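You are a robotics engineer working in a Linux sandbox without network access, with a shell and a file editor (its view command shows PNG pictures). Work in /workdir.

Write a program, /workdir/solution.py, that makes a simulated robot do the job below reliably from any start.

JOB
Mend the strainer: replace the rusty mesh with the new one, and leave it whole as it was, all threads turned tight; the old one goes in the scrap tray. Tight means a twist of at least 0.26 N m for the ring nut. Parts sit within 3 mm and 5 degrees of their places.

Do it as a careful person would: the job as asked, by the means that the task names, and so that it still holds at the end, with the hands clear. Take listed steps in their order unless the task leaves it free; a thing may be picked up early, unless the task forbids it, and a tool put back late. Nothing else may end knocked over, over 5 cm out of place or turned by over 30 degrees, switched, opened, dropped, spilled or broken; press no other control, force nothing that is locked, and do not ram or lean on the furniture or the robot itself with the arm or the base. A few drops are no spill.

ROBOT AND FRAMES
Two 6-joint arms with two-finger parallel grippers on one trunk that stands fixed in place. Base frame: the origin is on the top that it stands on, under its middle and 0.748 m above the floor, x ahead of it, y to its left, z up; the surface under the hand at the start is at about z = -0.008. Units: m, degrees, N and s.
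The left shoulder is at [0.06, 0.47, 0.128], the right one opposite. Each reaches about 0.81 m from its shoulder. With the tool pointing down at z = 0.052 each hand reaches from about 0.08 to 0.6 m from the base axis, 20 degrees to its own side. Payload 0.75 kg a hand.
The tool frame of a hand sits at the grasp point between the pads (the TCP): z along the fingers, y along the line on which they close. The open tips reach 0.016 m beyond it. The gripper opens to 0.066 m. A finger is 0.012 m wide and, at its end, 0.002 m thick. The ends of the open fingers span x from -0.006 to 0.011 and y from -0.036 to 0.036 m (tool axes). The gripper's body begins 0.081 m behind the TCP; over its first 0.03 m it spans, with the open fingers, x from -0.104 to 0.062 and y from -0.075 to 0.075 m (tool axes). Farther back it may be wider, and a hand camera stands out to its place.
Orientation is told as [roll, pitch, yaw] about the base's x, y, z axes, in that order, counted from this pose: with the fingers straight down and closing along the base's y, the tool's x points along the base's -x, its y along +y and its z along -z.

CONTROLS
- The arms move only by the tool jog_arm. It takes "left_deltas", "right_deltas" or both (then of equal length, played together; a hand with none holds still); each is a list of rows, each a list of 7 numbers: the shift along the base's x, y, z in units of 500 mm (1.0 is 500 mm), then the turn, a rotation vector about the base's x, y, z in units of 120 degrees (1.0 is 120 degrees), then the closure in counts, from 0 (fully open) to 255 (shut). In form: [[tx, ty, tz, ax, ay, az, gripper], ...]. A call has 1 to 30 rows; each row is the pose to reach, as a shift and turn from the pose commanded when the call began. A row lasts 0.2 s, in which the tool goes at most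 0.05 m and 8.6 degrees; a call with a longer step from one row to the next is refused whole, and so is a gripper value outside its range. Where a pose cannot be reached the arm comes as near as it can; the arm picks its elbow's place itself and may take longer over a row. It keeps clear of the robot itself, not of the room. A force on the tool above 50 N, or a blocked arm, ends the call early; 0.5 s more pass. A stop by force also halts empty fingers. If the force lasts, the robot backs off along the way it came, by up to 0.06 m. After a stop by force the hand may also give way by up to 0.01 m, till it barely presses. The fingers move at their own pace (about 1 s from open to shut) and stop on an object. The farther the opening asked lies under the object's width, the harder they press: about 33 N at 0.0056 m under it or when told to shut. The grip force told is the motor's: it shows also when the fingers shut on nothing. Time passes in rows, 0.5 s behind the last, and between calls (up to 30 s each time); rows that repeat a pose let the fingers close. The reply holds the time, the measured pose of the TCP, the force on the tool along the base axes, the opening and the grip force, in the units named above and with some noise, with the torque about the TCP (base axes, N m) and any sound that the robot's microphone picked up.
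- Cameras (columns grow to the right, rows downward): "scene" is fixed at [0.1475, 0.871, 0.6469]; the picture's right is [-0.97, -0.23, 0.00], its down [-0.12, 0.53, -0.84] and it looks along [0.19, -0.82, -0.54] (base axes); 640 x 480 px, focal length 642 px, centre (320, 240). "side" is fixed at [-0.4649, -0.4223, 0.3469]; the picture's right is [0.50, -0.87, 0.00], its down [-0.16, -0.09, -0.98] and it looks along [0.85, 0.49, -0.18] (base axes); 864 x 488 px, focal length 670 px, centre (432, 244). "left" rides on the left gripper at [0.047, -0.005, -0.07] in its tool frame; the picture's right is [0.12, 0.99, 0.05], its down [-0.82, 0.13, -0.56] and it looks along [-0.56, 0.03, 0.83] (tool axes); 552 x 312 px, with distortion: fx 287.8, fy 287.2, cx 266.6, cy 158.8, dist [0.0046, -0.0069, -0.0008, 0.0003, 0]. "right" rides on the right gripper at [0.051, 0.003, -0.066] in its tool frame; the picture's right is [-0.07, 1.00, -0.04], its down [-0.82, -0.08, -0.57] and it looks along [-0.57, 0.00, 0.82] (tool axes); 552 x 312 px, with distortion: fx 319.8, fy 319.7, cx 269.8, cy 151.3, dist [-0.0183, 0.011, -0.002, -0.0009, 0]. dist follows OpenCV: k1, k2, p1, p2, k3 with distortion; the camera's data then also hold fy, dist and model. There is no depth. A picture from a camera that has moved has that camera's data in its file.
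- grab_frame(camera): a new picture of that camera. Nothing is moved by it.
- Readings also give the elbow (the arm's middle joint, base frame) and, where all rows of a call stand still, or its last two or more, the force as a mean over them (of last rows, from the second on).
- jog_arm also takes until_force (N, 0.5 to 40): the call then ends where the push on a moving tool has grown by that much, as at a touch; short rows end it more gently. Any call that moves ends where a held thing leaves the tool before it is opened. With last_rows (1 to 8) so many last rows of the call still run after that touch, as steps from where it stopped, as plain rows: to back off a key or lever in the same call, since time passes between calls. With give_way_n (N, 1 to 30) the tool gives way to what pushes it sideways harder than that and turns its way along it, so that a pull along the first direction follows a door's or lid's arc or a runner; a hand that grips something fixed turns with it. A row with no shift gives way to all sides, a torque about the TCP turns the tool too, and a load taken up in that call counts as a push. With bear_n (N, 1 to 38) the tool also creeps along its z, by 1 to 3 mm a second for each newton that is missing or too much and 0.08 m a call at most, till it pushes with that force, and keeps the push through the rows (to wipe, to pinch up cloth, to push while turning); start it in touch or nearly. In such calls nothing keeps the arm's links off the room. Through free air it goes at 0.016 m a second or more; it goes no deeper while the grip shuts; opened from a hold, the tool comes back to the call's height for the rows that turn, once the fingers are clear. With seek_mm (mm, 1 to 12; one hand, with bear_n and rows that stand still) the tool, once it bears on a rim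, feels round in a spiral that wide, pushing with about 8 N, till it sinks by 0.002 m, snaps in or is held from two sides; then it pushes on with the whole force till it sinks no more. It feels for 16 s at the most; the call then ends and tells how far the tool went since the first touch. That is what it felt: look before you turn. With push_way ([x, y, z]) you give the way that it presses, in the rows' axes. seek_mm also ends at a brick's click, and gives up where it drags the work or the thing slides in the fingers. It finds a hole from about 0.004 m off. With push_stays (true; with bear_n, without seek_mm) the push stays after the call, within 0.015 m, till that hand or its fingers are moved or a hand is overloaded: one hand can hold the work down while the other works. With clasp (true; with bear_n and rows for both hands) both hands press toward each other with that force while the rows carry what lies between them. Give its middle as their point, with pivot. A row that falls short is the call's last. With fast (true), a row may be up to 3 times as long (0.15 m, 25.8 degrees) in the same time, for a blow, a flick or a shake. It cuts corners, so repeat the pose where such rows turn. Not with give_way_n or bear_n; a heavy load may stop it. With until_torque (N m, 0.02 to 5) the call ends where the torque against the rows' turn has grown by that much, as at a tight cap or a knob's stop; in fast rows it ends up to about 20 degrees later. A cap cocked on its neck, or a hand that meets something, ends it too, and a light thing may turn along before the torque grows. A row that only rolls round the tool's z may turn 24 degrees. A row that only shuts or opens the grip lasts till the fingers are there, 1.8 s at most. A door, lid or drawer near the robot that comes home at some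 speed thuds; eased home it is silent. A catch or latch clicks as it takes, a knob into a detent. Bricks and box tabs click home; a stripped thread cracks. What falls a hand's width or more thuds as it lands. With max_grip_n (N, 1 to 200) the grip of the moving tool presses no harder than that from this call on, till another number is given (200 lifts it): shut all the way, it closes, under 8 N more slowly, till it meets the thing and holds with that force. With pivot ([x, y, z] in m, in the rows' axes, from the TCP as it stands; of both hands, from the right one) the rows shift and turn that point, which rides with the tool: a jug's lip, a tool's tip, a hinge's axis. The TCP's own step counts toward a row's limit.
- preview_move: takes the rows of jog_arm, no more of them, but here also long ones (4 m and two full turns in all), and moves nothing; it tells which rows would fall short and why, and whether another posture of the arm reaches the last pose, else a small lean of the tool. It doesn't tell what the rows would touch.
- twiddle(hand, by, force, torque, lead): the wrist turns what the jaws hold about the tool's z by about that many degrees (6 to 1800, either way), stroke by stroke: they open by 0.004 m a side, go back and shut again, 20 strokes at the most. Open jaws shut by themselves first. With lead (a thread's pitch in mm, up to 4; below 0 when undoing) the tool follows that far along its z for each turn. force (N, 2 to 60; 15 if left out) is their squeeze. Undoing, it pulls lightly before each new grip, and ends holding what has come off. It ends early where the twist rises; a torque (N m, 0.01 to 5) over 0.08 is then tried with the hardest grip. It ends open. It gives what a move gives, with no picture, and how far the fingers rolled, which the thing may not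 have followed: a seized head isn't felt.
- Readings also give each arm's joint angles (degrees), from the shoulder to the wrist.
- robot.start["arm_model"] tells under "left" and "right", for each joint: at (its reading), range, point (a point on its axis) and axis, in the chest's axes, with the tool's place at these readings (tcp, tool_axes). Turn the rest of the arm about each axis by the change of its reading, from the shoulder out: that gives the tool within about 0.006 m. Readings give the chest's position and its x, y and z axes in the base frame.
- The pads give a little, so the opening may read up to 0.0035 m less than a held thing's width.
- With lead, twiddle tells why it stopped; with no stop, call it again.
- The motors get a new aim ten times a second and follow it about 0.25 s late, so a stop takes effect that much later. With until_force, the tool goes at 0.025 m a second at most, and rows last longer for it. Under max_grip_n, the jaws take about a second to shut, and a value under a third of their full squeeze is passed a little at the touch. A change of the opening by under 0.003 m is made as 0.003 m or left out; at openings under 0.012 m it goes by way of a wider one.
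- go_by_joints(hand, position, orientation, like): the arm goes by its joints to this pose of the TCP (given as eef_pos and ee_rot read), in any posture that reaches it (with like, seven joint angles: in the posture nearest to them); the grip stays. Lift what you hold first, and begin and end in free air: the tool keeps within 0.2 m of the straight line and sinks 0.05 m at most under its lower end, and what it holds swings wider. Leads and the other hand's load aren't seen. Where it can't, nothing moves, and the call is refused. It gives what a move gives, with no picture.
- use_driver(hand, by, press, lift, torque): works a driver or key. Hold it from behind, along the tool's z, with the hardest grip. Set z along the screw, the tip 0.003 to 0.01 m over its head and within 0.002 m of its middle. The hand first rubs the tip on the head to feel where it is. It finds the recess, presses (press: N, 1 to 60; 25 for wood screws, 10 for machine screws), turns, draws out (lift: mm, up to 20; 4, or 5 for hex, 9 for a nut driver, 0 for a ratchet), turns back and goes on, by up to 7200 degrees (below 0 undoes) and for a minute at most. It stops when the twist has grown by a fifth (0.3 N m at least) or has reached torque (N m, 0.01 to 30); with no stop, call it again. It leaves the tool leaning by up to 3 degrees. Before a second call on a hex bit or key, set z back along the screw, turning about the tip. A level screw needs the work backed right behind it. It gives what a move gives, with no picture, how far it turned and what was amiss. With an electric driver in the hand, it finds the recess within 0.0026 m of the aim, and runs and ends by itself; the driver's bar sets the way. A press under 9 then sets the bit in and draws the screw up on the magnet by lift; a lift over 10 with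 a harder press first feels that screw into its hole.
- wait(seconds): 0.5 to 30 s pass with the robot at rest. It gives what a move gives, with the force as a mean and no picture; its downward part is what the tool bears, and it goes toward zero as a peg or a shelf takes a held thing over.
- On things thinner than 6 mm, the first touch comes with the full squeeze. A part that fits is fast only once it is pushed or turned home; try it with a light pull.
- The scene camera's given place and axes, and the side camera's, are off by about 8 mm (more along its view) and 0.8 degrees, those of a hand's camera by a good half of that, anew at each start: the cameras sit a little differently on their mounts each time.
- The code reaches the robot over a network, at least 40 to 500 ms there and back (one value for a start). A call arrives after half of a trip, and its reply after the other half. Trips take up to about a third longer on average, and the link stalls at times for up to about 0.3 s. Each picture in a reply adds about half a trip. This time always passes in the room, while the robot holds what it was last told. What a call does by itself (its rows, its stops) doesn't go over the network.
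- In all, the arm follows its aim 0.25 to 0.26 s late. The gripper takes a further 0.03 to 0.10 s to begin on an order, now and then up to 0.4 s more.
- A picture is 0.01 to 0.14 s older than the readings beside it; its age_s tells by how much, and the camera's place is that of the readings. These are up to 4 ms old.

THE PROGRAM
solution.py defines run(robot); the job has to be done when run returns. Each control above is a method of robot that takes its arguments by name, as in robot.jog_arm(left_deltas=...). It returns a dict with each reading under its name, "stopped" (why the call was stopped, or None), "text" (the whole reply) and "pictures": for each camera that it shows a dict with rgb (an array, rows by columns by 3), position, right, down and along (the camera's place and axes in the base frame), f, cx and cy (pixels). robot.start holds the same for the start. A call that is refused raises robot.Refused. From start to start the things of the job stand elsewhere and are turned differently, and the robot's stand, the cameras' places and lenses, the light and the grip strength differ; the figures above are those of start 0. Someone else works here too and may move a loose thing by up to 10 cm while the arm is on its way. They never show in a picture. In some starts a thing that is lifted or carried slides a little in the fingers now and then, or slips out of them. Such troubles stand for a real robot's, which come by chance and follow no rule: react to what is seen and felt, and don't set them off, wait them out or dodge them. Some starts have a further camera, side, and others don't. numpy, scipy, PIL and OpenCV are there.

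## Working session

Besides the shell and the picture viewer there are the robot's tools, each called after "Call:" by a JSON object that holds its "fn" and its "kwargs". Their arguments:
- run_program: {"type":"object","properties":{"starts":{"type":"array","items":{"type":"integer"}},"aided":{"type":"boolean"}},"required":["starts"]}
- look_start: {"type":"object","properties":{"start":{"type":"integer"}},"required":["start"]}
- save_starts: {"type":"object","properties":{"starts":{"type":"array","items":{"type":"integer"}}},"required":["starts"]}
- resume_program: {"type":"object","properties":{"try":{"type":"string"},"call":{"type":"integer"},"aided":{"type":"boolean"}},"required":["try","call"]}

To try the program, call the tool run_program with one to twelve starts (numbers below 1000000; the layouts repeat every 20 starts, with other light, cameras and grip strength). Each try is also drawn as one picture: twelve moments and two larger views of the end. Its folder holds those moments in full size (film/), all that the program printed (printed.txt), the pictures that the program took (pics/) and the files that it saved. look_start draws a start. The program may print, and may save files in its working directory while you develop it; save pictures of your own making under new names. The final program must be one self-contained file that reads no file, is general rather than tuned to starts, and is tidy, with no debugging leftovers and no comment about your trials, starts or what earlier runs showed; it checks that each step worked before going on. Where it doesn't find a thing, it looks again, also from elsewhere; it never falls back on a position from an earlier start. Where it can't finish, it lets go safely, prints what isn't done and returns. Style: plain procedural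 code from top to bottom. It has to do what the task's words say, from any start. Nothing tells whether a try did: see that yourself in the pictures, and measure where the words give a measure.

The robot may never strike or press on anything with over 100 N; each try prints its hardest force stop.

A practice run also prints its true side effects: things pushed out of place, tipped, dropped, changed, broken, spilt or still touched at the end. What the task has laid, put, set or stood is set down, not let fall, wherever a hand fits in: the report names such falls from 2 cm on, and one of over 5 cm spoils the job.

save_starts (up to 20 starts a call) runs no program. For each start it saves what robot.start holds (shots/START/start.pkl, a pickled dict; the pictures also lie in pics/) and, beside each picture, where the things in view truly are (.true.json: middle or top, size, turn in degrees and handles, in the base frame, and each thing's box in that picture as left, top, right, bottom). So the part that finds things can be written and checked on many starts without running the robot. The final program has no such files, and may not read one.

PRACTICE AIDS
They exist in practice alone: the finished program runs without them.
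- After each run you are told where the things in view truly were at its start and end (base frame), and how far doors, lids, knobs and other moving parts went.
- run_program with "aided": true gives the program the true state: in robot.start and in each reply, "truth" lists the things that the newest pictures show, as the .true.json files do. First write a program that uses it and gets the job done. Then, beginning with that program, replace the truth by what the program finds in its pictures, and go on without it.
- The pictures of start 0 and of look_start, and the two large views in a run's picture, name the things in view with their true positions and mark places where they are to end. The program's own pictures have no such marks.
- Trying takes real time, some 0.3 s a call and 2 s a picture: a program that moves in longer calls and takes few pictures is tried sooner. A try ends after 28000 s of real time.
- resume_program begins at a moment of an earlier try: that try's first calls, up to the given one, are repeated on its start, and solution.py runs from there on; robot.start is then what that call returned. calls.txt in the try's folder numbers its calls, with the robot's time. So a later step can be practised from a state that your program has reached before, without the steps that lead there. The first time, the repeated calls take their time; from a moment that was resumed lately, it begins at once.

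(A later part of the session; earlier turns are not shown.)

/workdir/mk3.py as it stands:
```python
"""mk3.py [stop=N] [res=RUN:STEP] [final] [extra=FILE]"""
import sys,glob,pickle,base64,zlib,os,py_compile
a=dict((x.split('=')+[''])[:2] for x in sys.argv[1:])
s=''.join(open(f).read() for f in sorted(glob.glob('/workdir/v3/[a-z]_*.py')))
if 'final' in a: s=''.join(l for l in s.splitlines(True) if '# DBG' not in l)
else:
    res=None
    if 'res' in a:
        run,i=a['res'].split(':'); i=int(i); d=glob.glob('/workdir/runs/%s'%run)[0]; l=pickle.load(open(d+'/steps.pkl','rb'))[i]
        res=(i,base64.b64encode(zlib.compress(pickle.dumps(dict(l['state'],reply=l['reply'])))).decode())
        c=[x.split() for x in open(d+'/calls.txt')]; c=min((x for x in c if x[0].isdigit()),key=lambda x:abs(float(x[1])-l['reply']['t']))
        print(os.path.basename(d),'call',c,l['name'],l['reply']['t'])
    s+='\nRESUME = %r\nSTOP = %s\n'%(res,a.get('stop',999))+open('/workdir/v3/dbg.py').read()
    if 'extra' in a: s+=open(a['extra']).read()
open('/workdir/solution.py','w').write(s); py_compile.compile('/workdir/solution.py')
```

```bash
cd /workdir && cat v3/c_shapes.py v3/d_room.py v3/e_find.py
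```

```text
# Each part as rims (radius, height, points), flanks (radius, from, to, points) and opaque cylinders, from its foot up.
SHAPES = {
    "head": dict(rims=[], flanks=[], solids=[(22.5, 40, 56)]),
    "neck": dict(rims=[(20.1, 56.2, 48), (22.9, 56.4, 48), (26.8, 41.2, 40)], flanks=[], solids=[]),
    "post": dict(rims=[(6.7, 60.4, 24)], flanks=[], solids=[(8.2, 46, 58.5)]),
    "mesh": dict(rims=[(12.5, 54.5, 36), (8.6, 54, 28), (12.5, 0.4, 36), (8.6, 1, 28)], flanks=[(12.5, 0, 55, 12)], solids=[(12.4, 1, 54)]),
    "plug": dict(rims=[(14.3, 10.8, 48), (6.5, 22.8, 16)], flanks=[], solids=[(14.3, 8, 10.8), (6.5, 10.8, 22.8)]),
    "bowl": dict(rims=[(9.1, 83.7, 36), (5.1, 94.2, 20), (3.7, 95.7, 20)], flanks=[(5.2, 85, 94, 5)],
                 solids=[(9.1, 79.6, 83.7), (5, 83.7, 94.2), (17, 10, 76)]),
    "ring": dict(rims=[(28.4, 19.2, 72), (20.6, 19.2, 48), (28.4, 0.3, 48)], flanks=[], solids=[(28.4, 0.3, 19.2)]),
    "knob": dict(rims=[(24.1, 12.1, 48), (21.6, 16.2, 48), (24.1, -0.5, 48)], flanks=[(24.1, 0, 12, 4)],
                 solids=[(24.1, -0.5, 12.1), (21.6, 12.1, 16.2)]),
}
SEATS = {"head": 0, "neck": 0, "post": 0, "mesh": 46, "plug": 93, "bowl": 50, "ring": 46.8, "knob": 134}

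# What shows on the head as it is built up.
BARE, MESHED, PLUGGED, WHOLE = range(4)
STAGES = [("neck", "post"), ("neck", "mesh"), ("neck", "mesh", "plug"), ("ring", "bowl", "knob")]


def set_stage(stage):
    S.stage, S.stack = stage, {name: SEATS[name] for name in ("head", *STAGES[stage])}


def part(shape, stage, colour, patch, radius, height, hold, width, gape, draw, gates, push, stack=None, carried=None):
    """stage: what it makes of the head; patch: heights at which its colour shows; hold: height of the grip;
    width, gape: openings that hold it and pass it; draw: lift that frees it from the head;
    gates: tight places on its way down (height over its seat before and behind, sideways play);
    push: force that takes it home; stack, carried: what belongs to it when it stands and when it hangs."""
    stack, carried = stack or {shape: 0}, carried or {shape: 0}
    return types.SimpleNamespace(**locals())


PARTS = {
    "bowl": part("bowl", WHOLE, "red", [100], 29, 100, 43, 38, WIDE, 83, [(60, 48, 2.5), (18, 4, 1.5)], 14,
                 {"bowl": 0, "ring": 0, "knob": 84}, {"bowl": 0, "ring": -3, "knob": 84}),
    "plug": part("plug", PLUGGED, "blue", [7, 10, 13], 15, 23, 33, 13.6, 40, 30, [(14, 7.5, 1)], 24),
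    "old mesh": part("mesh", MESHED, "rust", [16, 25, 33], 13, 55, 40, 23.4, 48, 30, [(19, 6, 1)], 8),
    "new mesh": part("mesh", MESHED, "white", [16, 25, 33], 13, 55, 40, 23.4, 48, 30, [(19, 6, 1)], 8),
}


# ---------------------------------------------------------------- getting about

# The hand as boxes in the tool's axes: x from and to, half width beyond the half opening or in all, height over the TCP.
FINGER_BOXES = [(-12, 14, 12, -16), (-22, 20, 28, 5), (-30, 24, 38, 35)]
BODY_BOXES = [(25, 66, 25, 58), (-35, 35, 75, 81), (-104, 62, 40, 81), (-50, 50, 50, 150)]

# The robot's mast, which leans back, and its foot as upright cylinders (place, radius, top).
MAST = [(np.array([x, 0.0, 0.0]), 25, 1000) for x in (0, -30, -60)]
MAST_FOOT = (np.zeros(3), 52, 100)


def floor(hand):
    return S.head[hand][2] if hand in S.head else 0.0


def obstacles(hand, but=()):
    """What is known to stand about, as upright cylinders (place, radius, top)."""
    found = [MAST_FOOT]
    found += [(p, PARTS[name].radius, p[2] + PARTS[name].height) for name, p in S.loose.items() if name not in but]
    if S.tray is not None and "tray" not in but:
        found.append((S.tray, 70, S.tray[2] + 18))
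    if S.head and "head" not in but:
        seer = hand if hand in S.head else next(iter(S.head))
        head, pipe = S.head[seer], about_z(S.heading[seer])[:, 0]
        top = max(foot + z for name, foot in S.stack.items() for _, _, z in SHAPES[name]["solids"])
        found += [(head, 29, head[2] + top), *[(head + side * 48 * pipe, 20, head[2] + 42) for side in (-1, 1)]]
    return found


def clearance(p, R, gape, others):
    """The least gap between the hand and these obstacles."""
    boxes = [(x0, x1, half + gape / 2, z) for x0, x1, half, z in FINGER_BOXES] + BODY_BOXES
    points = np.vstack([np.mgrid[x0:x1:9j, -half:half:9j, -z:-z:1j].reshape(3, -1).T for x0, x1, half, z in boxes]) @ R.T + p
    return min(np.maximum(np.linalg.norm((points - spot)[:, :2], axis=1) - radius, points[:, 2] - top).min()
               for spot, radius, top in others + MAST)


def stance(hand, p, gape, tilt=0.0, but=()):
    """The tool axes that leave the hand most room at this place."""
    others = obstacles(hand, but)

    def merit(offset):
        yaw = outward(hand, p) + offset
        short = max(0, stretch(hand, p + 35 * UP, posture(yaw, tilt)) - WRIST_REACH + 10)
        return min(clearance(p, posture(yaw, tilt), gape, others), 25) - 5 * short - abs(offset) / 30

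    return posture(outward(hand, p) + max(range(-105, 106, 15), key=merit), tilt)


def tilt_for(hand, p):
    """The least tilt at which the hand reaches this place."""
    for tilt in range(0, 46, 2):
        if stretch(hand, p, lean(hand, p).T @ posture(outward(hand, p), tilt)) < WRIST_REACH - 12:
            return tilt
    raise Trouble("the %s hand does not reach that far" % hand)


def drawn_in(hand, p, R):
    """This place, or the nearest one toward the shoulder that the hand reaches."""
    way = about_z(outward(hand, p))[:, 0]
    while stretch(hand, p, lean(hand, p).T @ R) > WRIST_REACH - 5:
        p = p - 3 * way
    return p


def held_pose(hand):
    p, R = place(hand), tool_axes(hand)
    return p + R @ S.held[hand].origin, R @ S.held[hand].axes


def hull(stack, origin, axes):
    """Points round the ends of a placed stack's solids."""
    rims = [rim(radius, foot + z, 16)[0] for name, foot in stack.items() for radius, *ends in SHAPES[name]["solids"] for z in ends]
    return np.vstack(rims) @ axes.T + origin


def safe_height(hand, a, b):
    """The height at which the hand and its load pass over all that stands between two places."""
    hang, held = 16.0, S.held[hand]
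    if held:
        hang = max(hang, place(hand)[2] - hull(held.stack, *held_pose(hand))[:, 2].min())
    height, way = floor(hand) + PARTS["new mesh"].height + hang, (b - a)[:2]
    for spot, radius, top in obstacles(hand):
        gap = norm((spot - a)[:2] - way * np.clip((spot - a)[:2] @ way / max(way @ way, 1e-6), 0, 1)) - radius
        if gap < 135:
            height = max(height, top + hang if gap < 70 else top - 55)
    return height + 16


def travel(hand, p, R):
    """Go to a pose over the top of everything."""
    p0, R0 = place(hand), tool_axes(hand)
    swing = wrap(yaw_of(R) - outward(hand, p)) - wrap(yaw_of(R0) - outward(hand, p0)) + outward(hand, p) - outward(hand, p0)
    if norm((p - p0)[:2]) > 15 or abs(swing) > 20:
        height = safe_height(hand, p0, p)
        a, b = [drawn_in(hand, np.r_[q[:2], max(height, q[2])], Q) for q, Q in ((p0, R0), (p, R))]
        if a[2] > p0[2] + 4:
            glide(hand, a, R0, 15)
        if abs(swing) > 150:
            between = posture(yaw_of(R0) + swing / 2)
            glide(hand, drawn_in(hand, (a + b) / 2, between), between)
        glide(hand, b, R)
        if norm(b - p) < 1:
            return
    glide(hand, p, R, 15)


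def withdraw(hand):
    """Move the hand out of the other's way."""
    p = shoulder(hand) * [1, 0.7, 0] + [150, 0, 240]
    travel(hand, p, posture(outward(hand, p)))


def take_turn(hand):
    """Give this hand the work place to itself."""
    for other in S.at_work - {hand}:
        withdraw(other)
    S.at_work = {hand}


# ---------------------------------------------------------------- finding things

SEEN, SURE = 0.2, 0.27


def lose(hand):
    """Note that the held part has left the fingers; over the head, it has sunk onto that."""
    held, S.held[hand] = S.held[hand], None
    S.last_seen[held.name] = np.r_[place(hand)[:2], floor(hand)]
    if norm((place(hand) - S.head[hand])[:2]) < 10:
        set_stage(PARTS[held.name].stage)


def watch(hand):
    """Take a picture; if the hand holds a part, note how that now sits and leave it out of the view."""
    view, held = look(hand), S.held[hand]
    if held:
        if opening(hand) < 5:
            raise Trouble("the %s has left the fingers" % held.name)
        guess = view.tcp + view.tool @ held.origin, view.tool @ held.axes
        pivot = -held.origin @ held.axes[:, 2]
        near, far = [track(view, held.stack, *guess, spread, pivot) for spread in ((1, 0.7, 1, 0.7, 1.5, 0.01), (4, 1, 5, 2, 9, 0.01))]
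        fit = far if far.score > near.score + 0.04 else near
        held.origin, held.axes = view.tool.T @ (fit.origin - view.tcp), view.tool.T @ fit.axes
        shadow = np.zeros(view.hidden.shape, np.uint8)
        cv2.fillConvexPoly(shadow, cv2.convexHull(pixels_of(view, hull(held.stack, fit.origin, fit.axes)).astype(np.int32)), 1)
        view.hidden |= cv2.dilate(shadow, np.ones((9, 9))) > 0
    return view


def gaze(hand, spot, height, yaw=None):
    """Look at a spot from at least this far above it, past the fingers and what they hold."""
    yaw = outward(hand, spot) if yaw is None else yaw
    for _ in range(3):
        back, side = 0.4 * height - 20, 0.42 * (height + 68) if S.held[hand] else 0
        p = max((spot + about_z(yaw) @ [-back, way * side, height] for way in (-1, 1)),
                key=lambda q: min(norm(q[:2]), 200) - stretch(hand, q) / 4)
        p[:2] *= max(1, 155 / norm(p[:2]))
        p = drawn_in(hand, p, posture(yaw))
        p[2] = max(p[2], safe_height(hand, p, p))
        height = p[2] - spot[2]
    travel(hand, drawn_in(hand, p, posture(yaw)), posture(yaw))
    return watch(hand)


def in_work_area(hand, spot):
    return -40 < spot[0] < (S.head[hand][0] + 190 if hand in S.head else 400) and abs(spot[1]) < 380


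def search(hand, near, height, detect, what):
    """Look at a place, then from higher up all round it, until a picture shows the thing."""
    first = outward(hand, near) + 180
    spots = [near + about_z(first + angle)[:, 0] * radius
             for radius, count in ((0, 1), (100, 5), (190, 8)) for angle in np.arange(count) * 360 / count]
    for spot, above in [(near, height)] + [(spot, 235 - near[2]) for spot in spots if in_work_area(hand, spot)]:
        found = detect(gaze(hand, spot, above))
        if found is not None:
            return found
    raise Trouble("the %s is nowhere to be seen" % what)


def close_fits(view, stack, places, spread, pivot):
    """Close fits at the best of the scanned places, where the picture bears them out."""
    places = sorted(places, key=lambda entry: -entry[0])[:10]
    fits = [track(view, stack, origin, axes, spread, pivot) for _, origin, axes in places]
    return [fit for fit in fits if fit.score > SEEN]


def colour_share(view, name, fit):
    """How much of a placed part has the part's colour."""
    kind = PARTS[name]
    points = np.vstack([rim(0.6 * kind.radius, z, 12)[0] for z in kind.patch])
    pixels = pixels_of(view, points @ fit.axes.T + fit.origin)
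    return lookup(coloured(view, kind.colour), pixels).sum() / max(lookup(~view.hidden, pixels).sum(), 6)


def detect_part(view, name, near, reach):
    """A loose part near a place, standing or, if it is a mesh, lying."""
    kind, ground = PARTS[name], np.r_[near[:2], floor(view.hand)]
    places = scan(view, kind.stack, ground, np.eye(3), reach)
    fits = close_fits(view, kind.stack, places, (2, 2, 3, 1, 1, 0.01), kind.height / 2)
    if kind.shape == "mesh":
        poses = [about_z(yaw) @ turn([0, 90, 0]) for yaw in range(0, 180, 10)]
        places = [entry for axes in poses for entry in scan(view, kind.stack, ground + 8 * UP - 27 * axes[:, 2], axes, reach)]
        fits += [fit for fit in close_fits(view, kind.stack, places, (4, 2, 2, 4, 1, 0.01), kind.height / 2) if fit.weakest > 0.09]
    return clearest(fit for fit in fits if fit.seen > 0.7 and colour_share(view, name, fit) > 0.35
                    and in_work_area(view.hand, fit.origin) and all(norm((middle_of(name, fit) - p)[:2]) > 20 for p in S.mirages))


def middle_of(name, fit):
    return fit.origin + fit.axes[:, 2] * PARTS[name].height / 2


def find_part(hand, name):
    """Search for a loose part and make sure of it from close by."""
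    S.loose.pop(name, None)
    S.mirages = []

    def detect(view):
        near = S.last_seen.get(name, view.tcp)
        fit = detect_part(view, name, near, 45) or detect_part(view, name, spots_at(view, [270, 110], floor(hand))[0], view.eye[2])
        if fit and view.tcp[2] - floor(hand) > PARTS[name].height + 100:
            middle = middle_of(name, fit)
            fit = detect_part(gaze(hand, middle, 100), name, middle, 45)
            S.mirages += [] if fit else [middle]
        return fit

    known = name in S.last_seen
    near = S.last_seen[name] if known else S.head[hand] + [-55, -70, 0]
    fit = search(hand, near, PARTS[name].height + 70 if known else 235, detect, name)
    S.loose[name] = S.last_seen[name] = np.r_[middle_of(name, fit)[:2], floor(hand)]
    return fit


def follow(view, name, fit):
    """Refresh the pose of a loose part from a picture in which it should be about where it was."""
    kind = PARTS[name]
    spread = (2, 2, 0.5 if name == "plug" else 2.5, 0.5, 0.5, 0.01) if fit.axes[2, 2] > 0.5 else (2.5, 2, 2, 3, 0.5, 0.01)
    fits = close_fits(view, kind.stack, scan(view, kind.stack, fit.origin, fit.axes, 20), spread, kind.height / 2)
    if not fits:
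        raise Trouble("the %s is not where it was" % name)
    return clearest(fits)


def note_head(view, fit):
    """Take over the head's place and, as the head stands upright, the lean of the hand."""
    hand, level = view.hand, turn_onto(fit.axes[:, 2], UP)
    swing = about_z(outward(hand, view.tcp))
    S.lean[hand] = swing.T @ level @ swing @ S.lean[hand]
    S.head[hand] = view.tcp + level @ (fit.origin - view.tcp)
    S.heading[hand] = bearing(fit.axes[:, 0])
    view.tool, view.axes, view.eye = level @ view.tool, level @ view.axes, view.tcp + level @ (view.eye - view.tcp)


def fit_head(view, spread):
    """The head about where it was; it may have slid and turned a little."""
    head, heading = S.head[view.hand], S.heading[view.hand]
    fit = track(view, S.stack, head, about_z(heading), spread, 60)
    if fit.score < SURE:
        rough = best(track(view, S.stack, head, about_z(heading + angle), (8, 8, *spread[2:5], 5), 60) for angle in range(-36, 37, 12))
        fit = best([fit, track(view, S.stack, rough.origin, rough.axes, spread, 60)])
    return fit


def sight_head(view, spread=(2.5, 2.5, 1.5, 0.3, 0.3, 2.5)):
    """Refresh the head's place, unless the hand's load hides it."""
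    if judge(view, S.stack, S.head[view.hand], about_z(S.heading[view.hand])).seen > 0.25:
        fit = fit_head(view, spread)
        if fit.score < SEEN:
            raise Trouble("the strainer is not where it was")
        note_head(view, fit)


def detect_head(view):
    """The strainer anywhere in a picture: by its knob, or else by its round parts."""
    hand = view.hand
    if S.stage == WHOLE:
        _, _, sizes, middles = cv2.connectedComponentsWithStats(coloured(view, "red").astype(np.uint8))
        spots = spots_at(view, middles, floor(hand) + 146)
        areas = sizes[:, 4] * (((spots - view.eye) @ view.axes[:, 2]) / view.picture["f"]) ** 2
        feet, pivot, spread = spots[(areas > 800) & (areas < 4000) & (sizes[:, 4] > 400)] - 146 * UP, 146, (8, 8, 8, 3, 3, 5)
    else:
        round_parts = {name: foot for name, foot in S.stack.items() if name != "head"}
        places = sorted(scan(view, round_parts, S.head[hand], np.eye(3), 160), key=lambda entry: -entry[0])
        feet, pivot, spread = [origin for _, origin, _ in places[:3]], 60, (3, 3, 4, 1.5, 1.5, 5)
    fits = [track(view, S.stack, foot, about_z(heading), spread, pivot) for foot in feet[:4] for heading in range(-180, 0, 15)]
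    fits = close_fits(view, S.stack, [(fit.score, fit.origin, fit.axes) for fit in fits], (3, 3, 3, 1, 1, 2), pivot)
    return best(fit for fit in fits if fit.seen > (0.3 if S.held[hand] else 0.6))


def find_head(hand, yaw=None):
    """Get a good look at the strainer, searching for it if need be."""
    def detect(view):
        fit = detect_head(view)
        if fit:
            note_head(view, fit)
        return fit

    for _ in range(3):
        if hand in S.head:
            view = gaze(hand, S.head[hand] + 60 * UP, 150 if S.stage == WHOLE else 115, yaw)
            fit = fit_head(view, (6, 6, 5, 1.3, 1.3, 5))
            if fit.score > SEEN + 0.03 and fit.seen > 0.25:
                note_head(view, fit)
                sight_head(view)
                return view
        near = S.head.get(hand, next(iter(S.head.values()), np.array([210.0, 30, 0])))
        search(hand, near + 60 * UP, 180, detect, "strainer")
    raise Trouble("the strainer cannot be made out")


def gauge(view, name):
    """How far above its seat and how aslant a part sits on the head; None if it is not there."""
    head, kind = S.head[view.hand], PARTS[name]
    shape = max(kind.stack, key=kind.stack.get)
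    fit = track(view, {shape: 0}, head + SEATS[shape] * UP, np.eye(3), (0.3, 0.3, 3, 2.5, 2.5, 0.01), 8)
    fit.origin = fit.origin - kind.stack[shape] * fit.axes[:, 2]
    print("gauge", name, fit.score, colour_share(view, name, fit), fit.origin[2] - head[2] - SEATS[kind.shape], norm(turn_of(turn_onto(fit.axes[:, 2], UP))))  # DBG
    if fit.score < SEEN or colour_share(view, name, fit) < 0.35:
        return None
    return fit.origin[2] - head[2] - SEATS[kind.shape], norm(turn_of(turn_onto(fit.axes[:, 2], UP)))


CELL, CELLS = 5.0, 141


def cells_round(middle):
    """The cells of a level map round a place."""
    steps = (np.arange(CELLS) - CELLS // 2) * CELL
    return middle + np.stack([*np.meshgrid(steps, steps, indexing="ij"), np.zeros((CELLS, CELLS))], -1)


def detect_tray(view):
    """The middle of the tray's floor: a yellow patch of its size with the board round it."""
    cells = cells_round(np.r_[view.tcp[:2], floor(view.hand) + 12])
    pixels = pixels_of(view, cells)
    yellow, board, seen = [lookup(mask, pixels).astype(np.float32) for mask in (coloured(view, "yellow"), coloured(view, "board"), ~view.hidden)]
    radius = np.hypot(*np.mgrid[-19:20, -19:20]) * CELL
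    disc, border = radius < 58, (radius > 76) & (radius < 95)
    score = cv2.filter2D(2 * yellow - seen, -1, disc / disc.sum())
    score *= cv2.filter2D(board - 0.3 * seen - yellow, -1, border / border.sum()) > 0
    index = np.unravel_index(score.argmax(), score.shape)
    return cells[index] - 8 * UP if score[index] > 0.55 else None


def find_tray(hand):
    near = S.head[hand] + [80, -170, 0] if S.tray is None else S.tray
    S.tray = search(hand, near, 220, detect_tray, "scrap tray")


def free_spot(hand, name, fetcher):
    """A bare place on the board, well away from the head, where this hand can put a part for that one to fetch."""
    head = S.head[hand]
    cells, free = cells_round(head), np.zeros((CELLS, CELLS), bool)
    p = np.r_[head[:2], max(head[2] + 210, safe_height(hand, head, head))]
    travel(hand, drawn_in(hand, p, DOWN), posture(outward(hand, head)))
    for angle in (0, 50, 100, 150):
        roll(hand, -np.sign(outward(hand, head)) * angle - wrist(hand))
        view = watch(hand)
        free |= lookup(cv2.medianBlur(coloured(view, "board").astype(np.uint8), 5), pixels_of(view, cells)) > 0
    roll(hand, -outward(hand, head) - wrist(hand))
    room = cv2.distanceTransform(free.astype(np.uint8), cv2.DIST_L2, 5) * CELL
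    for spot, radius, _ in obstacles(hand):
        room = np.minimum(room, np.linalg.norm((cells - spot)[..., :2], axis=2) - radius)
    away, *reaches = [np.linalg.norm((cells - spot)[..., :2], axis=2) for spot in (head, shoulder(hand), shoulder(fetcher))]
    usable = (away > 95 + PARTS[name].radius) & (np.minimum(*reaches) > 260) & (np.maximum(*reaches) < 540)
    merit = np.where(usable, np.minimum(room, 70) - away / 15 - np.abs(cells - head)[..., 0] / 20, -np.inf)
    index = np.unravel_index(merit.argmax(), merit.shape)
    if room[index] < PARTS[name].radius + 12:
        raise Trouble("there is no room to put the %s down" % name)
    return cells[index]
```

```bash
cd /workdir && cat v3/f_handle.py
```

```text
# ---------------------------------------------------------------- handling parts

MEETING = np.array([200.0, 0.0, 265.0])


def upright(hand, spot, R):
    """The tool pose near these axes at which the held part stands on a spot; with none, the TCP is there."""
    held = S.held[hand]
    if not held:
        return spot, R
    R = turn_onto(R @ held.axes[:, 2], UP) @ R
    return spot - R @ held.origin, R


def seize(hand, name, origin, axes):
    """Shut the fingers on a part that has this pose."""
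    kind = PARTS[name]
    p, R = place(hand), tool_axes(hand)
    if abs(grip(hand, 0) - kind.width) > 4:
        raise Trouble("the fingers missed the %s" % name)
    S.held[hand] = types.SimpleNamespace(name=name, stack=dict(kind.carried), origin=R.T @ (origin - p) * [1, 0, 1], axes=R.T @ axes)
    S.loose.pop(name, None)


def release(hand):
    """Let the held part go and rise clear of it."""
    kind = PARTS[S.held[hand].name]
    ease(hand)
    p, R, top = place(hand), tool_axes(hand), hull(S.held[hand].stack, *held_pose(hand))[:, 2].max()
    S.held[hand] = None
    grip(hand, kind.gape)
    glide(hand, drawn_in(hand, np.r_[p[:2], top + 30], R), R, 10)


def close_in(hand, name, foot, R):
    """The last step before a grip: the plug's short handle is found by touching the disc under it."""
    if name == "plug":
        grip(hand, 20)
        if not feel(hand, foot + 18 * UP, R, 6):
            raise Trouble("the fingers did not meet the plug")


def take(hand, name, tilt=0.0):
    """Pick up a loose part."""
    kind = PARTS[name]
    fit = find_standing(hand, name)
    R = stance(hand, fit.origin + kind.hold * UP, kind.gape, tilt, but=[name])
    travel(hand, fit.origin + (kind.height + 35) * UP, R)
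    for height, across in ((kind.height + 25, 2), (kind.height + 12, 1.2), (kind.hold, 0.8), (kind.hold, 1.2)):
        fit.axes = np.eye(3)
        fit = follow(watch(hand), name, fit)
        settle(hand, fit.origin + height * UP, R, across)
        if height > kind.height + 20:
            grip(hand, kind.gape)
    close_in(hand, name, fit.origin, R)
    seize(hand, name, fit.origin, np.eye(3))
    watch(hand)
    glide(hand, place(hand) + 30 * UP, R, 10)
    watch(hand)


def take_lying(hand, name, fit):
    """Pick up a lying mesh by one end, from the board's side if there is room; the hand leans away from the mast."""
    kind, middle = PARTS[name], middle_of(name, fit)

    def axes_for(yaw):
        way = about_z(yaw)[:, 0]
        bank = -15 * np.sign(np.cross(way, middle)[2]) if norm(middle[:2]) < 150 else 0
        return turn(way * bank) @ posture(yaw, 35), way

    def merit(yaw):
        R, way = axes_for(yaw)
        room = min(clearance(middle - 17 * way + 10 * UP, R, kind.gape, obstacles(hand, [name])), 0)
        return room - max(0, abs(wrap(yaw - outward(hand, middle))) - 120) - 10 * np.sign(way @ (S.head[hand] - middle))

    yaw = max((bearing(fit.axes[:, 2]) + flip for flip in (0, 180)), key=merit)
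    R, way = axes_for(yaw)
    travel(hand, middle - 30 * way - 85 * R[:, 2], R)
    grip(hand, kind.gape)
    for distance in (45, 20, 6):
        fit = follow(watch(hand), name, fit)
        R, way = axes_for(yaw + wrap(bearing(fit.axes[:, 2]) - yaw, 180))
        p = middle_of(name, fit) - 17 * way + 11 * np.cross(way, R[:, 1]) - distance * R[:, 2]
        settle(hand, p, R, 1.5)
    fit = follow(watch(hand), name, fit)
    if not feel(hand, p - 18 * UP, R, 5):
        raise Trouble("the fingers did not get down to the %s" % name)
    ease(hand)
    seize(hand, name, middle_of(name, fit) + way * kind.height / 2, turn_onto(UP, -way))
    glide(hand, place(hand) - 60 * R[:, 2], R, 10)
    watch(hand)


def ready_place(hand):
    return MEETING + [35, 175 * SIDE[hand], 0]


def detect_offer(view, stack, origin, axes, reach):
    """The mesh that the other hand holds out, within this reach of a guess."""
    places = [entry for z in np.linspace(-0.5, 0.5, 5) * reach for entry in scan(view, stack, origin + z * axes[:, 2], axes, reach, axes[:, :2])]
    for spread in ((5, 5, 8, 4, 4, 0.01), (2, 2, 4, 2, 2, 0.01)):
        fits = close_fits(view, stack, places + [(1, origin, axes)], spread, 0)
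        places = [(fit.score, fit.origin, fit.axes) for fit in fits]
    if not fits:
        raise Trouble("the %s hand does not see the mesh" % view.hand)
    return clearest(fits)


def reach_for_offer(hand, stack, origin, axes, facing):
    """Bring the open fingers round the free end of the mesh; they go on only where two looks agree."""
    fit, depths = detect_offer(watch(hand), stack, origin, axes, 55), [-50, -25, -8, 4, 13]
    for _ in range(10):
        R = turn_onto(facing[:, 2], fit.axes[:, 2]) @ facing
        settle(hand, fit.origin + R @ [15 if depths[0] < -30 else 0, 0, depths[0]], R, 1.5, 1.5)
        before, fit = fit, detect_offer(watch(hand), stack, fit.origin, fit.axes, 30 if depths[0] < -20 else 8)
        print("apart", depths[0], fit.score, tool_axes(hand).T @ (fit.origin - place(hand)))  # DBG
        depths = depths[1:] if norm(fit.origin - before.origin) < 4 + abs(depths[0]) / 8 else depths
        if not depths:
            return fit
    raise Trouble("the %s hand does not get to the mesh" % hand)


def hand_over(giver, name):
    """One hand holds a mesh out sideways, by itself or by its plug; the other grips its free end and draws it away."""
    taker, held = OTHER[giver], S.held[giver]
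    toward = np.array([0.0, SIDE[giver], 0.0])
    stack = {shape: foot - held.stack["mesh"] for shape, foot in held.stack.items()}
    offer = DOWN if "plug" in stack else posture(-90 * SIDE[giver], 35)
    offer, facing = turn_onto(offer @ held.axes[:, 2], toward) @ offer, turn_onto(-UP, toward) @ DOWN
    grip(taker, WIDE)
    for hand in (giver, taker):
        travel(hand, ready_place(hand), DOWN)
    S.at_work = set(HANDS)
    try:
        glide(giver, MEETING - offer @ (held.origin + held.stack["mesh"] * held.axes[:, 2]), offer)
        glide(taker, MEETING - 85 * toward + 30 * facing[:, 0], facing)
        watch(giver)
        origin, axes = held_pose(giver)
        fit = reach_for_offer(taker, stack, origin + held.stack["mesh"] * axes[:, 2], axes, facing)
        seize(taker, name, fit.origin + PARTS[name].height * fit.axes[:, 2], fit.axes @ DOWN)
        if "plug" not in stack:
            S.held[giver] = None
            grip(giver, WIDE)
        glide(taker, place(taker) - 45 * fit.axes[:, 2], tool_axes(taker), 3)
        del held.stack["mesh"]
    finally:
        for hand in (taker, giver):
            glide(hand, ready_place(hand), DOWN)
    for hand in HANDS:
        watch(hand)


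def find_standing(hand, name):
    """Find a loose part; a lying mesh is first passed to the other hand, which stands it up."""
    for _ in range(3):
        take_turn(hand)
        grip(hand, WIDE)
        fit, helper = find_part(hand, name), OTHER[hand]
        if fit.axes[2, 2] > 0.5:
            return fit
        set_aside(helper, helper)
        take_turn(hand)
        take_lying(hand, name, fit)
        hand_over(hand, name)
        set_aside(helper, hand)
    raise Trouble("the %s does not stay upright" % name)


def set_aside(hand, fetcher):
    if S.held[hand]:
        take_turn(hand)
        put_down(hand, free_spot(hand, S.held[hand].name, fetcher))


def put_down(hand, spot):
    """Stand the held part on a spot."""
    name = S.held[hand].name
    kind = PARTS[name]
    R = stance(hand, spot + kind.hold * UP, kind.gape, but=["tray"] if name == "old mesh" else [])
    spot = spot - min(S.held[hand].stack.values()) * UP
    travel(hand, *upright(hand, spot + 35 * UP, R))
    watch(hand)
    glide(hand, *upright(hand, spot + 12 * UP, R), 10)
    if not feel(hand, *upright(hand, spot - 20 * UP, R), 6):
        raise Trouble("the %s found no footing" % name)
    S.loose[name] = S.last_seen[name] = held_pose(hand)[0]
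    release(hand)


def head_stance(hand, height):
    """Tool axes for work on the head, with its pipes to either side of the picture where the reach allows."""
    p = S.head[hand] + height * UP
    tilt = tilt_for(hand, p)
    offset = wrap(S.heading[hand] + 90 - outward(hand, p), 180)
    return posture(outward(hand, p) + (0 if tilt else offset), tilt)


def hover(hand, height, R, across=0.7):
    """Bring the held part's foot, or else the TCP, onto the head's axis at this height."""
    for _ in range(4):
        settle(hand, *upright(hand, S.head[hand] + height * UP, R), across)
        view = watch(hand)
        sight_head(view)
        miss = upright(hand, S.head[hand] + height * UP, R)[0] - place(hand)
        if norm(miss[:2]) < across + 0.2 and abs(miss[2]) < 2.5:
            break
    return view


def come_over(hand, height, R):
    travel(hand, *upright(hand, S.head[hand] + height * UP, R))
    sight_head(watch(hand), (5, 5, 4, 1, 1, 4))
    hover(hand, height, R, 1.5)


def lift_off(hand, name):
    """Draw the uppermost part off the head."""
    kind = PARTS[name]
    foot = S.stack[kind.shape]
    grip(hand, WIDE)
    find_head(hand)
    R = head_stance(hand, foot + kind.hold + kind.draw)
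    come_over(hand, foot + kind.height + 28, R)
    grip(hand, kind.gape)
    hover(hand, foot + kind.hold, R, 0.9)
    close_in(hand, name, S.head[hand] + foot * UP, R)
    seize(hand, name, S.head[hand] + foot * UP, np.eye(3))
    p = place(hand)
    glide(hand, p + 12 * UP, R, 3)
    for _ in range(6):
        if place(hand)[2] < p[2] + 8:
            nudge(hand, 3)
    view, rise = watch(hand), place(hand)[2] - p[2]
    fits = [track(view, {"head": 0}, S.head[hand] + z * UP, about_z(S.heading[hand]), (2, 2, 1.5, 1, 1, 3)) for z in (0, rise)]
    print("lift", name, rise, support(hand), *[x for fit in fits for x in (fit.score, fit.origin - S.head[hand])])  # DBG
    if rise < 8 or best(fits).origin[2] > S.head[hand][2] + 0.6 * rise:
        feel(hand, p - 3 * UP, R, 6)
        release(hand)
        raise Trouble("the %s does not come off" % name)
    set_stage(kind.stage - 1)
    glide(hand, p + kind.draw * UP, R, 6)


def pass_gate(hand, before, behind, slack, R):
    """Line the held part up at one height and lower it past another; where it catches, try a little to the side."""
    if held_pose(hand)[0][2] > S.head[hand][2] + before + 15:
        feel(hand, *upright(hand, S.head[hand] + (before + 4) * UP, R), 7, 5)
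    for offset in [np.zeros(3)] + [slack * about_z(angle)[:, 0] for angle in (0, 180, 90, 270, 45, 225, 135, 315)]:
        hover(hand, before, R, 0.6)
        feel(hand, *upright(hand, S.head[hand] + offset + (behind - 1) * UP, R), 8)
        print("gate", S.held[hand].name, held_pose(hand)[0] - S.head[hand], behind)  # DBG
        if held_pose(hand)[0][2] < S.head[hand][2] + behind:
            return
    raise Trouble("the %s does not go in" % S.held[hand].name)


def seat(hand, name):
    """Lower the held part onto the head and push it home."""
    kind = PARTS[name]
    home = SEATS[kind.shape]
    find_head(hand, yaw_of(head_stance(hand, home + kind.hold + kind.draw)))
    R = head_stance(hand, home + kind.hold + kind.draw)
    come_over(hand, home + kind.draw, R)
    for before, behind, slack in kind.gates:
        pass_gate(hand, home + before, home + behind, slack, R)
    feel(hand, *upright(hand, S.head[hand] + (home - 8) * UP, R), 8)
    feel(hand, place(hand) - 15 * UP, tool_axes(hand), kind.push)
    print("seat", name, held_pose(hand)[0] - S.head[hand])  # DBG
    set_stage(kind.stage)
    release(hand)
```

```bash
cd /workdir && cat v3/g_job.py v3/dbg.py v3/pre.py
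```

```text
# ---------------------------------------------------------------- the ring nut

PITCH, RING_WIDTH, RING_LOOSE, STROKE = 2.0, 55, 53.0, 150
TIGHT, FIRM = 0.26, 0.42


def straddle(hand):
    """Lower the open hand over the knob; gives the height that it reads when its palm touches."""
    take_turn(hand)
    grip(hand, WIDE)
    find_head(hand)
    R = head_stance(hand, 180)
    come_over(hand, 180, R)
    hover(hand, 125, R, 1.5)
    hover(hand, 85, R, 0.9)
    if not feel(hand, S.head[hand] + 70 * UP, R, 5, 1.5):
        raise Trouble("the hand did not meet the knob")
    print("palm", place(hand) - S.head[hand])  # DBG
    return place(hand)[2]


def grip_ring(hand, start, height):
    """Take hold of the ring nut at this height, with the wrist rolled to this angle."""
    for _ in range(3):
        glide(hand, np.r_[place(hand)[:2], height + 7], posture(yaw_of(tool_axes(hand))))
        roll(hand, start - wrist(hand))
        R = posture(yaw_of(tool_axes(hand)))
        sight_head(watch(hand), (3, 3, 1.5, 0.5, 0.5, 6))
        hover(hand, height + 2 - floor(hand), R, 0.9)
        for _ in range(4):
            settle(hand, np.r_[S.head[hand][:2], height], R, 1.1, 0.6)
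            rest(hand)
            if abs(place(hand)[2] - height) < 0.8 and norm((place(hand) - S.head[hand])[:2]) < 1.5:
                break
        print("grip", place(hand) - np.r_[S.head[hand][:2], height], S.heading[hand] - S.first_heading)  # DBG
        if abs(grip(hand, RING_WIDTH - 7) - RING_WIDTH) < 3:
            return
        grip(hand, WIDE)
        height -= 0.7
    raise Trouble("the fingers miss the ring nut")


def bear(hand, force):
    """Press on the strainer with this force, which keeps it from turning on the board."""
    for _ in range(8):
        if abs(force - support(hand)) > 3:
            roll(hand, 0, press=np.clip(force - support(hand), -12, 12))


def turn_ring(hand, angle, step, force):
    """One part of a stroke, in which the hand follows the thread and keeps its push; gives how far it turned."""
    rise, before = min(angle / 360 * PITCH, RING_LOOSE - S.stack["ring"]), wrist(hand)
    roll(hand, angle, step, rise, 0.6 * (force - support(hand)))
    if opening(hand) < RING_WIDTH - 4:
        raise Trouble("the fingers slipped off the ring nut")
    turned = wrist(hand) - before
    S.stack["ring"] = np.clip(S.stack["ring"] + turned / 360 * PITCH, SEATS["ring"], RING_LOOSE)
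    return turned


def leave_ring(hand):
    rest(hand)
    grip(hand, WIDE)


def unscrew():
    hand = S.worker
    palm, undone = straddle(hand), 0
    for _ in range(12):
        grip_ring(hand, -STROKE, palm + 3)
        if not undone:
            bear(hand, 25)
            undone = sum(turn_ring(hand, 6, 2, 25) for _ in range(4))
            if twist(hand) < -0.25:
                raise Trouble("the ring nut sticks")
        bear(hand, 8)
        while wrist(hand) < STROKE - 5 and not fell_short():
            undone += turn_ring(hand, min(60, STROKE - wrist(hand)), 15, 8)
        leave_ring(hand)
        if undone > 1400:
            return
    raise Trouble("the ring nut does not come undone")


def screw():
    """The palm is kept off the knob, so that all the twist that is read goes into the ring nut.
    The twist aimed at is well above the one asked for; that margin shrinks if the head starts to turn along."""
    hand = S.worker
    palm, idle, wanted = straddle(hand), [0.05], FIRM
    for _ in range(18):
        grip_ring(hand, STROKE, palm + 3.3 + 0.6 * (S.stack["ring"] - SEATS["ring"]))
        if wrap(S.heading[hand] - S.first_heading, 180) < -17:
            raise Trouble("the head turns along with the ring nut")
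        bear(hand, 8)
        efforts = 0
        while wrist(hand) > -STROKE and place(hand)[2] > palm + 1.6 and efforts < 7 and not fell_short():
            stiff = twist(hand) > np.median(idle) + 0.12
            if stiff or wanted < FIRM:
                efforts += stiff
                bear(hand, 15 + 2 * efforts)
                turn_ring(hand, -1.5, 2, 15 + 2 * efforts)
            elif S.stack["ring"] < SEATS["ring"] + 0.7:
                turn_ring(hand, -4, 4, 10)
            else:
                turn_ring(hand, -min(45, wrist(hand) + STROKE + 5), 15, 8)
                idle.append(twist(hand))
            if twist(hand) > np.median(idle) + TIGHT:
                nudge(hand, rows=3)
                print("tight", twist(hand), np.median(idle), wanted, place(hand)[2] - palm, support(hand))  # DBG
                if twist(hand) > np.median(idle) + wanted and place(hand)[2] > palm + 1.6:
                    leave_ring(hand)
                    return
                wanted = max(wanted - 0.02, TIGHT + 0.05)
        leave_ring(hand)
    raise Trouble("the ring nut does not get tight")


# ---------------------------------------------------------------- the job

def begin(robot):
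    S.robot, S.reply = robot, robot.start
    S.arm = {hand: arm_model(robot.start, hand) for hand in HANDS}
    S.lean = {hand: np.eye(3) for hand in HANDS}
    S.closure, S.held = dict.fromkeys(HANDS, 0), dict.fromkeys(HANDS)
    S.aim = {hand: forward(hand, read_joints(hand) + 0.67 * SAG)[:2] for hand in HANDS}
    S.strain = {hand: np.zeros(6) for hand in HANDS}
    S.white = {hand: white_of(robot.start["pictures"][hand]) for hand in HANDS}
    S.mount, S.told_mount, S.head, S.heading, S.loose, S.last_seen = {}, {}, {}, {}, {}, {}
    S.tray, S.mirages, S.at_work, S.troubled = None, [], set(HANDS), False
    set_stage(WHOLE)
    for hand in HANDS:
        calibrate(hand, robot.start["pictures"][hand])


def survey():
    for hand in HANDS:
        take_turn(hand)
        find_head(hand)
    S.worker = min(HANDS, key=lambda hand: stretch(hand, S.head[hand]))
    S.first_heading = S.heading[S.worker]
    find_tray("right")
    find_standing("right", "new mesh")


def open_up():
    """Undo the ring nut and set the bowl aside, with the nut and the knob on it."""
    hand = S.worker
    if S.stage == WHOLE:
        unscrew()
        spot = free_spot(hand, "bowl", hand)
        lift_off(hand, "bowl")
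        put_down(hand, spot)
    set_aside(hand, hand)


def draw_plug():
    """Draw the plug off and see whether the old mesh has come along with it."""
    take_turn("left")
    if S.stage == PLUGGED:
        lift_off("left", "plug")
    if S.held["left"]:
        stack = S.held["left"].stack
        stack["mesh"] = SEATS["mesh"] - SEATS["plug"]
        travel("left", ready_place("left"), DOWN)
        mesh = {"mesh": stack.pop("mesh")}
        view = watch("left")
        fit = track(view, mesh, *held_pose("left"), (1, 1, 2, 3, 3, 0.01))
        print("hangs", fit.score, fit.seen)  # DBG
        if fit.score > SEEN:
            stack.update(mesh)
            set_stage(BARE)


def free_old_mesh():
    if S.stage == MESHED:
        take_turn("right")
        lift_off("right", "old mesh")
    elif S.held["left"] and "mesh" in S.held["left"].stack:
        hand_over("left", "old mesh")


def scrap():
    take_turn("right")
    for _ in range(3):
        find_tray("right")
        if S.held["right"]:
            put_down("right", S.tray)
        elif norm((middle_of("old mesh", find_part("right", "old mesh")) - S.tray)[:2]) < 45:
            return
        else:
            take("right", "old mesh")
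    raise Trouble("the old mesh has not been seen in the tray")


def fit_part(hand, name):
    """Put a part on the head and see that it sits there; if it sits badly, it is taken off again."""
    kind = PARTS[name]
    take_turn(hand)
    if S.stage < kind.stage:
        if not S.held[hand] or S.held[hand].name != name:
            set_aside(hand, hand)
            take(hand, name, tilt_for(hand, S.head[hand] + (SEATS[kind.shape] + kind.hold + kind.draw) * UP))
        seat(hand, name)
    if name == "bowl":
        S.stack["ring"] = RING_LOOSE
    view = watch(hand)
    sight_head(view)
    sitting = gauge(view, name) or gauge(find_head(hand), name)
    if not sitting:
        set_stage(kind.stage - 1)
        S.last_seen[name] = S.head[hand]
        raise Trouble("the %s is not on the head" % name)
    if sitting[0] > (3.5 if name == "bowl" else 8) or sitting[1] > 9:
        lift_off(hand, name)
        raise Trouble("the %s sat badly" % name)


def press_plug():
    """Press on the plug's disc with both finger tips until plug and mesh are home."""
    hand = "left"
    R = head_stance(hand, 150)
    for force in (26, 33, 40):
        come_over(hand, 140, R)
        hover(hand, SEATS["plug"] + PARTS["plug"].hold, R, 0.9)
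        close_in(hand, "plug", S.head[hand] + SEATS["plug"] * UP, R)
        feel(hand, place(hand) - 15 * UP, tool_axes(hand), force)
        ease(hand)
        grip(hand, PARTS["plug"].gape)
        rise, slant = gauge(hover(hand, 145, R, 2), "plug") or (np.inf, np.inf)
        if rise < 1.5 and slant < 3.2:
            return
    if rise > 3 or slant > 5:
        raise Trouble("the plug does not go home")


def fit_bowl():
    fit_part(S.worker, "bowl")


def clear_hands():
    for hand in HANDS:
        set_aside(hand, hand)
    take_turn(None)


def recover():
    """After trouble: see what is still held, open the empty hands and rise clear of everything."""
    S.reply = S.robot.wait(seconds=1.5)
    for hand in HANDS:
        if S.held[hand] and opening(hand) < 5:
            lose(hand)
        if hand in S.at_work:
            ease(hand)
            if not S.held[hand]:
                grip(hand, WIDE)
            p, R = place(hand), tool_axes(hand)
            glide(hand, drawn_in(hand, np.r_[p[:2], max(p[2], safe_height(hand, p, p))], R), R, 10)


def attempt(step, *arguments):
    """Do a step, several times over if need be; tells whether it worked."""
    for _ in range(5):
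        try:
            if S.troubled:
                recover()
            S.troubled = False
            step(*arguments)
            return True
        except (Trouble, S.robot.Refused) as trouble:
            print("Trouble: %s." % trouble)
            S.troubled = True
    return False


def run(robot):
    begin(robot)
    steps = [
        ("find the parts", survey),
        ("open the strainer", open_up),
        ("draw the plug", draw_plug),
        ("take the old mesh out", free_old_mesh),
        ("put the old mesh in the tray", scrap),
        ("fit the new mesh", fit_part, "right", "new mesh"),
        ("fit the plug", fit_part, "left", "plug"),
        ("press the plug home", press_plug),
        ("fit the bowl", fit_bowl),
        ("tighten the ring nut", screw),
    ]
    stuck = False
    for text, step, *arguments in steps:
        if stuck or not attempt(step, *arguments):
            print("Not done: %s." % text)
            stuck = stuck or step is not scrap
    if not attempt(clear_hands):
        print("Not done: take the hands clear.")


import pickle, copy, sys, zlib, base64, traceback
np.set_printoptions(suppress=True, precision=1, linewidth=200)
LOG, MOVES, STEPS, TRUTH, CALLS = [], [], [], {}, [0]
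def _who():
    f, o = sys._getframe(2), []
    while f and f.f_code.co_name not in ('attempt', 'run'):
        if not f.f_code.co_name.startswith(('_', '<')): o.append(f.f_code.co_name)
        f = f.f_back
    return '/'.join(o[::-1])
def _state(): return copy.deepcopy({k: x for k, x in vars(S).items() if k not in ('robot', 'reply')})
def _reply(): return {k: x for k, x in S.reply.items() if k not in ('pictures', 'truth', 'arm_model')}
def _truth(r):
    for t in r.get('truth') or []: TRUTH[t['name']] = dict(t, t=r.get('t'))
def look(hand):
    r = S.robot.grab_frame(camera=hand); _truth(r)
    v = make_view(hand, r['pictures'][hand], opening(hand))
    pic = dict(v.picture); pic['rgb'] = cv2.imencode('.jpg', pic['rgb'], [cv2.IMWRITE_JPEG_QUALITY, 97, cv2.IMWRITE_JPEG_SAMPLING_FACTOR, cv2.IMWRITE_JPEG_SAMPLING_FACTOR_444])[1]
    LOG.append(dict(hand=hand, picture=pic, width=opening(hand), truth=r.get('truth'), reply=_reply(), tag=_who(), state=_state(), fits=[], move=len(MOVES)))
    v.log = LOG[-1]
    return v
_track = track
def track(view, stack, origin, axes, spread, pivot=0.0):
    f = _track(view, stack, origin, axes, spread, pivot)
    if hasattr(view, 'log'): view.log['fits'].append(dict(by=_who().split('/')[-1], stack=dict(stack), guess=origin, origin=f.origin, axes=f.axes, score=f.score, seen=f.seen, eye=view.eye, cam=view.axes))
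    return f
_play = play
def play(hand, poses):
    q0, l0, a0 = read_joints(hand), lead(hand), S.aim[hand][0]
    try: _play(hand, poses)
    finally:
        MOVES.append(dict(hand=hand, q0=q0, l0=l0, q1=read_joints(hand), l1=lead(hand), n=len(poses), t=S.reply['t'], F=S.reply[hand + '_contact_force'], T=S.reply[hand + '_ft_torque'], tw=twist(hand), by=_who(), w=opening(hand), heard=S.reply.get('heard'), stopped=S.reply['stopped'], p=place(hand), R=tool_axes(hand), head=S.head.get(hand), aim=S.aim[hand][0], foot=held_pose(hand)[0] if S.held[hand] else None))
        if S.reply['stopped'] or S.reply.get('heard'): print('   !!', S.reply['t'], hand, _who(), S.reply['stopped'], S.reply.get('heard'))
_attempt = attempt
def attempt(step, *arguments):
    STEPS.append(dict(state=_state(), reply=_reply(), look=len(LOG), move=len(MOVES), name=step.__name__, args=arguments))
    if RESUME and len(STEPS) <= RESUME[0]: return
    if len(STEPS) > STOP: raise SystemError('stop')
    print('#%d' % (len(STEPS) - 1), step.__name__, *arguments[:2], 't', S.reply['t'], 'L', len(LOG), 'M', len(MOVES))
    return _attempt(step, *arguments)
_begin = begin
def begin(robot):
    if RESUME: vars(S).update(pickle.loads(zlib.decompress(base64.b64decode(RESUME[1])))); S.robot = robot
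    else: _begin(robot)
_run = run
_print = print
OUT = []
def print(*a): OUT.append(' '.join('%.2f' % x if isinstance(x, float) else str(x) for x in a))
def run(robot):
    try: _run(robot)
    except Exception: OUT.append('END ' + traceback.format_exc()[-500:])
    finally:
        for n, x in (('log', LOG), ('moves', MOVES), ('steps', STEPS)): pickle.dump(x, open(n + '.pkl', 'wb'))
        open('out.txt', 'w').write('\n'.join(OUT) + '\n')
        _print('\n'.join(o[:300] for o in OUT if o.startswith(('Trouble', 'END', 'Not done'))), 'steps', len(STEPS), 't', S.reply['t'], 'L', len(LOG), 'M', len(MOVES))
import sys,glob,json,pickle,copy,os
sys.path.insert(0,'/workdir')
for _f in sorted(glob.glob('/workdir/v3/[a-z]_*.py')): exec(compile(open(_f).read(),_f,'exec'))
from mont import mont
np.set_printoptions(suppress=True,linewidth=200,precision=1)
def load(run,what='log'): return pickle.load(open(glob.glob('/workdir/runs/%s/%s.pkl'%(run.replace(':','_start'),what))[0],'rb'))
def picture(l):
    p=dict(l['picture'])
    if p['rgb'].ndim<3: p['rgb']=cv2.imdecode(p['rgb'],1)
    return p
def restore(l):
    vars(S).update(copy.deepcopy(l['state'])); S.reply=l['reply']; return make_view(l['hand'],picture(l),l['width'])
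def big(rgb,s): return cv2.resize(rgb,None,fx=s,fy=s,interpolation=cv2.INTER_CUBIC)
def draw(im,uv,col,s,r=1):
    for u in np.reshape(uv,(-1,2)):
        if np.isfinite(u).all() and abs(u).max()<3000: cv2.circle(im,tuple(np.round(((u+.5)*s-.5)*8).astype(int)),int(8*r),col,-1,cv2.LINE_AA,3)
def label(im,t,y=14): cv2.putText(im,str(t),(3,y),0,.45,(255,0,255),1,cv2.LINE_AA); return im
def shown(l,s=1,fits=True):
    v=restore(l); im=big(v.picture['rgb'],s); best={}
    for f in l.get('fits',[]) if fits else []:
        k=tuple(f['stack'])
        if k not in best or f['score']>best[k]['score']: best[k]=f
    for j,(f,c) in enumerate(zip(best.values(),((0,255,0),(0,255,255),(255,255,0),(255,0,0)))):
        v.eye,v.axes=f['eye'],f['cam']; draw(im,outline(v,f['stack'],f['origin'],f['axes'])[1],c,s,.8); label(im,'%s %.2f'%('+'.join(f['stack']),f['score']),30+14*j)
    return im
```

```bash
cd /workdir && python3 mk3.py
```

```text
(no output)
```

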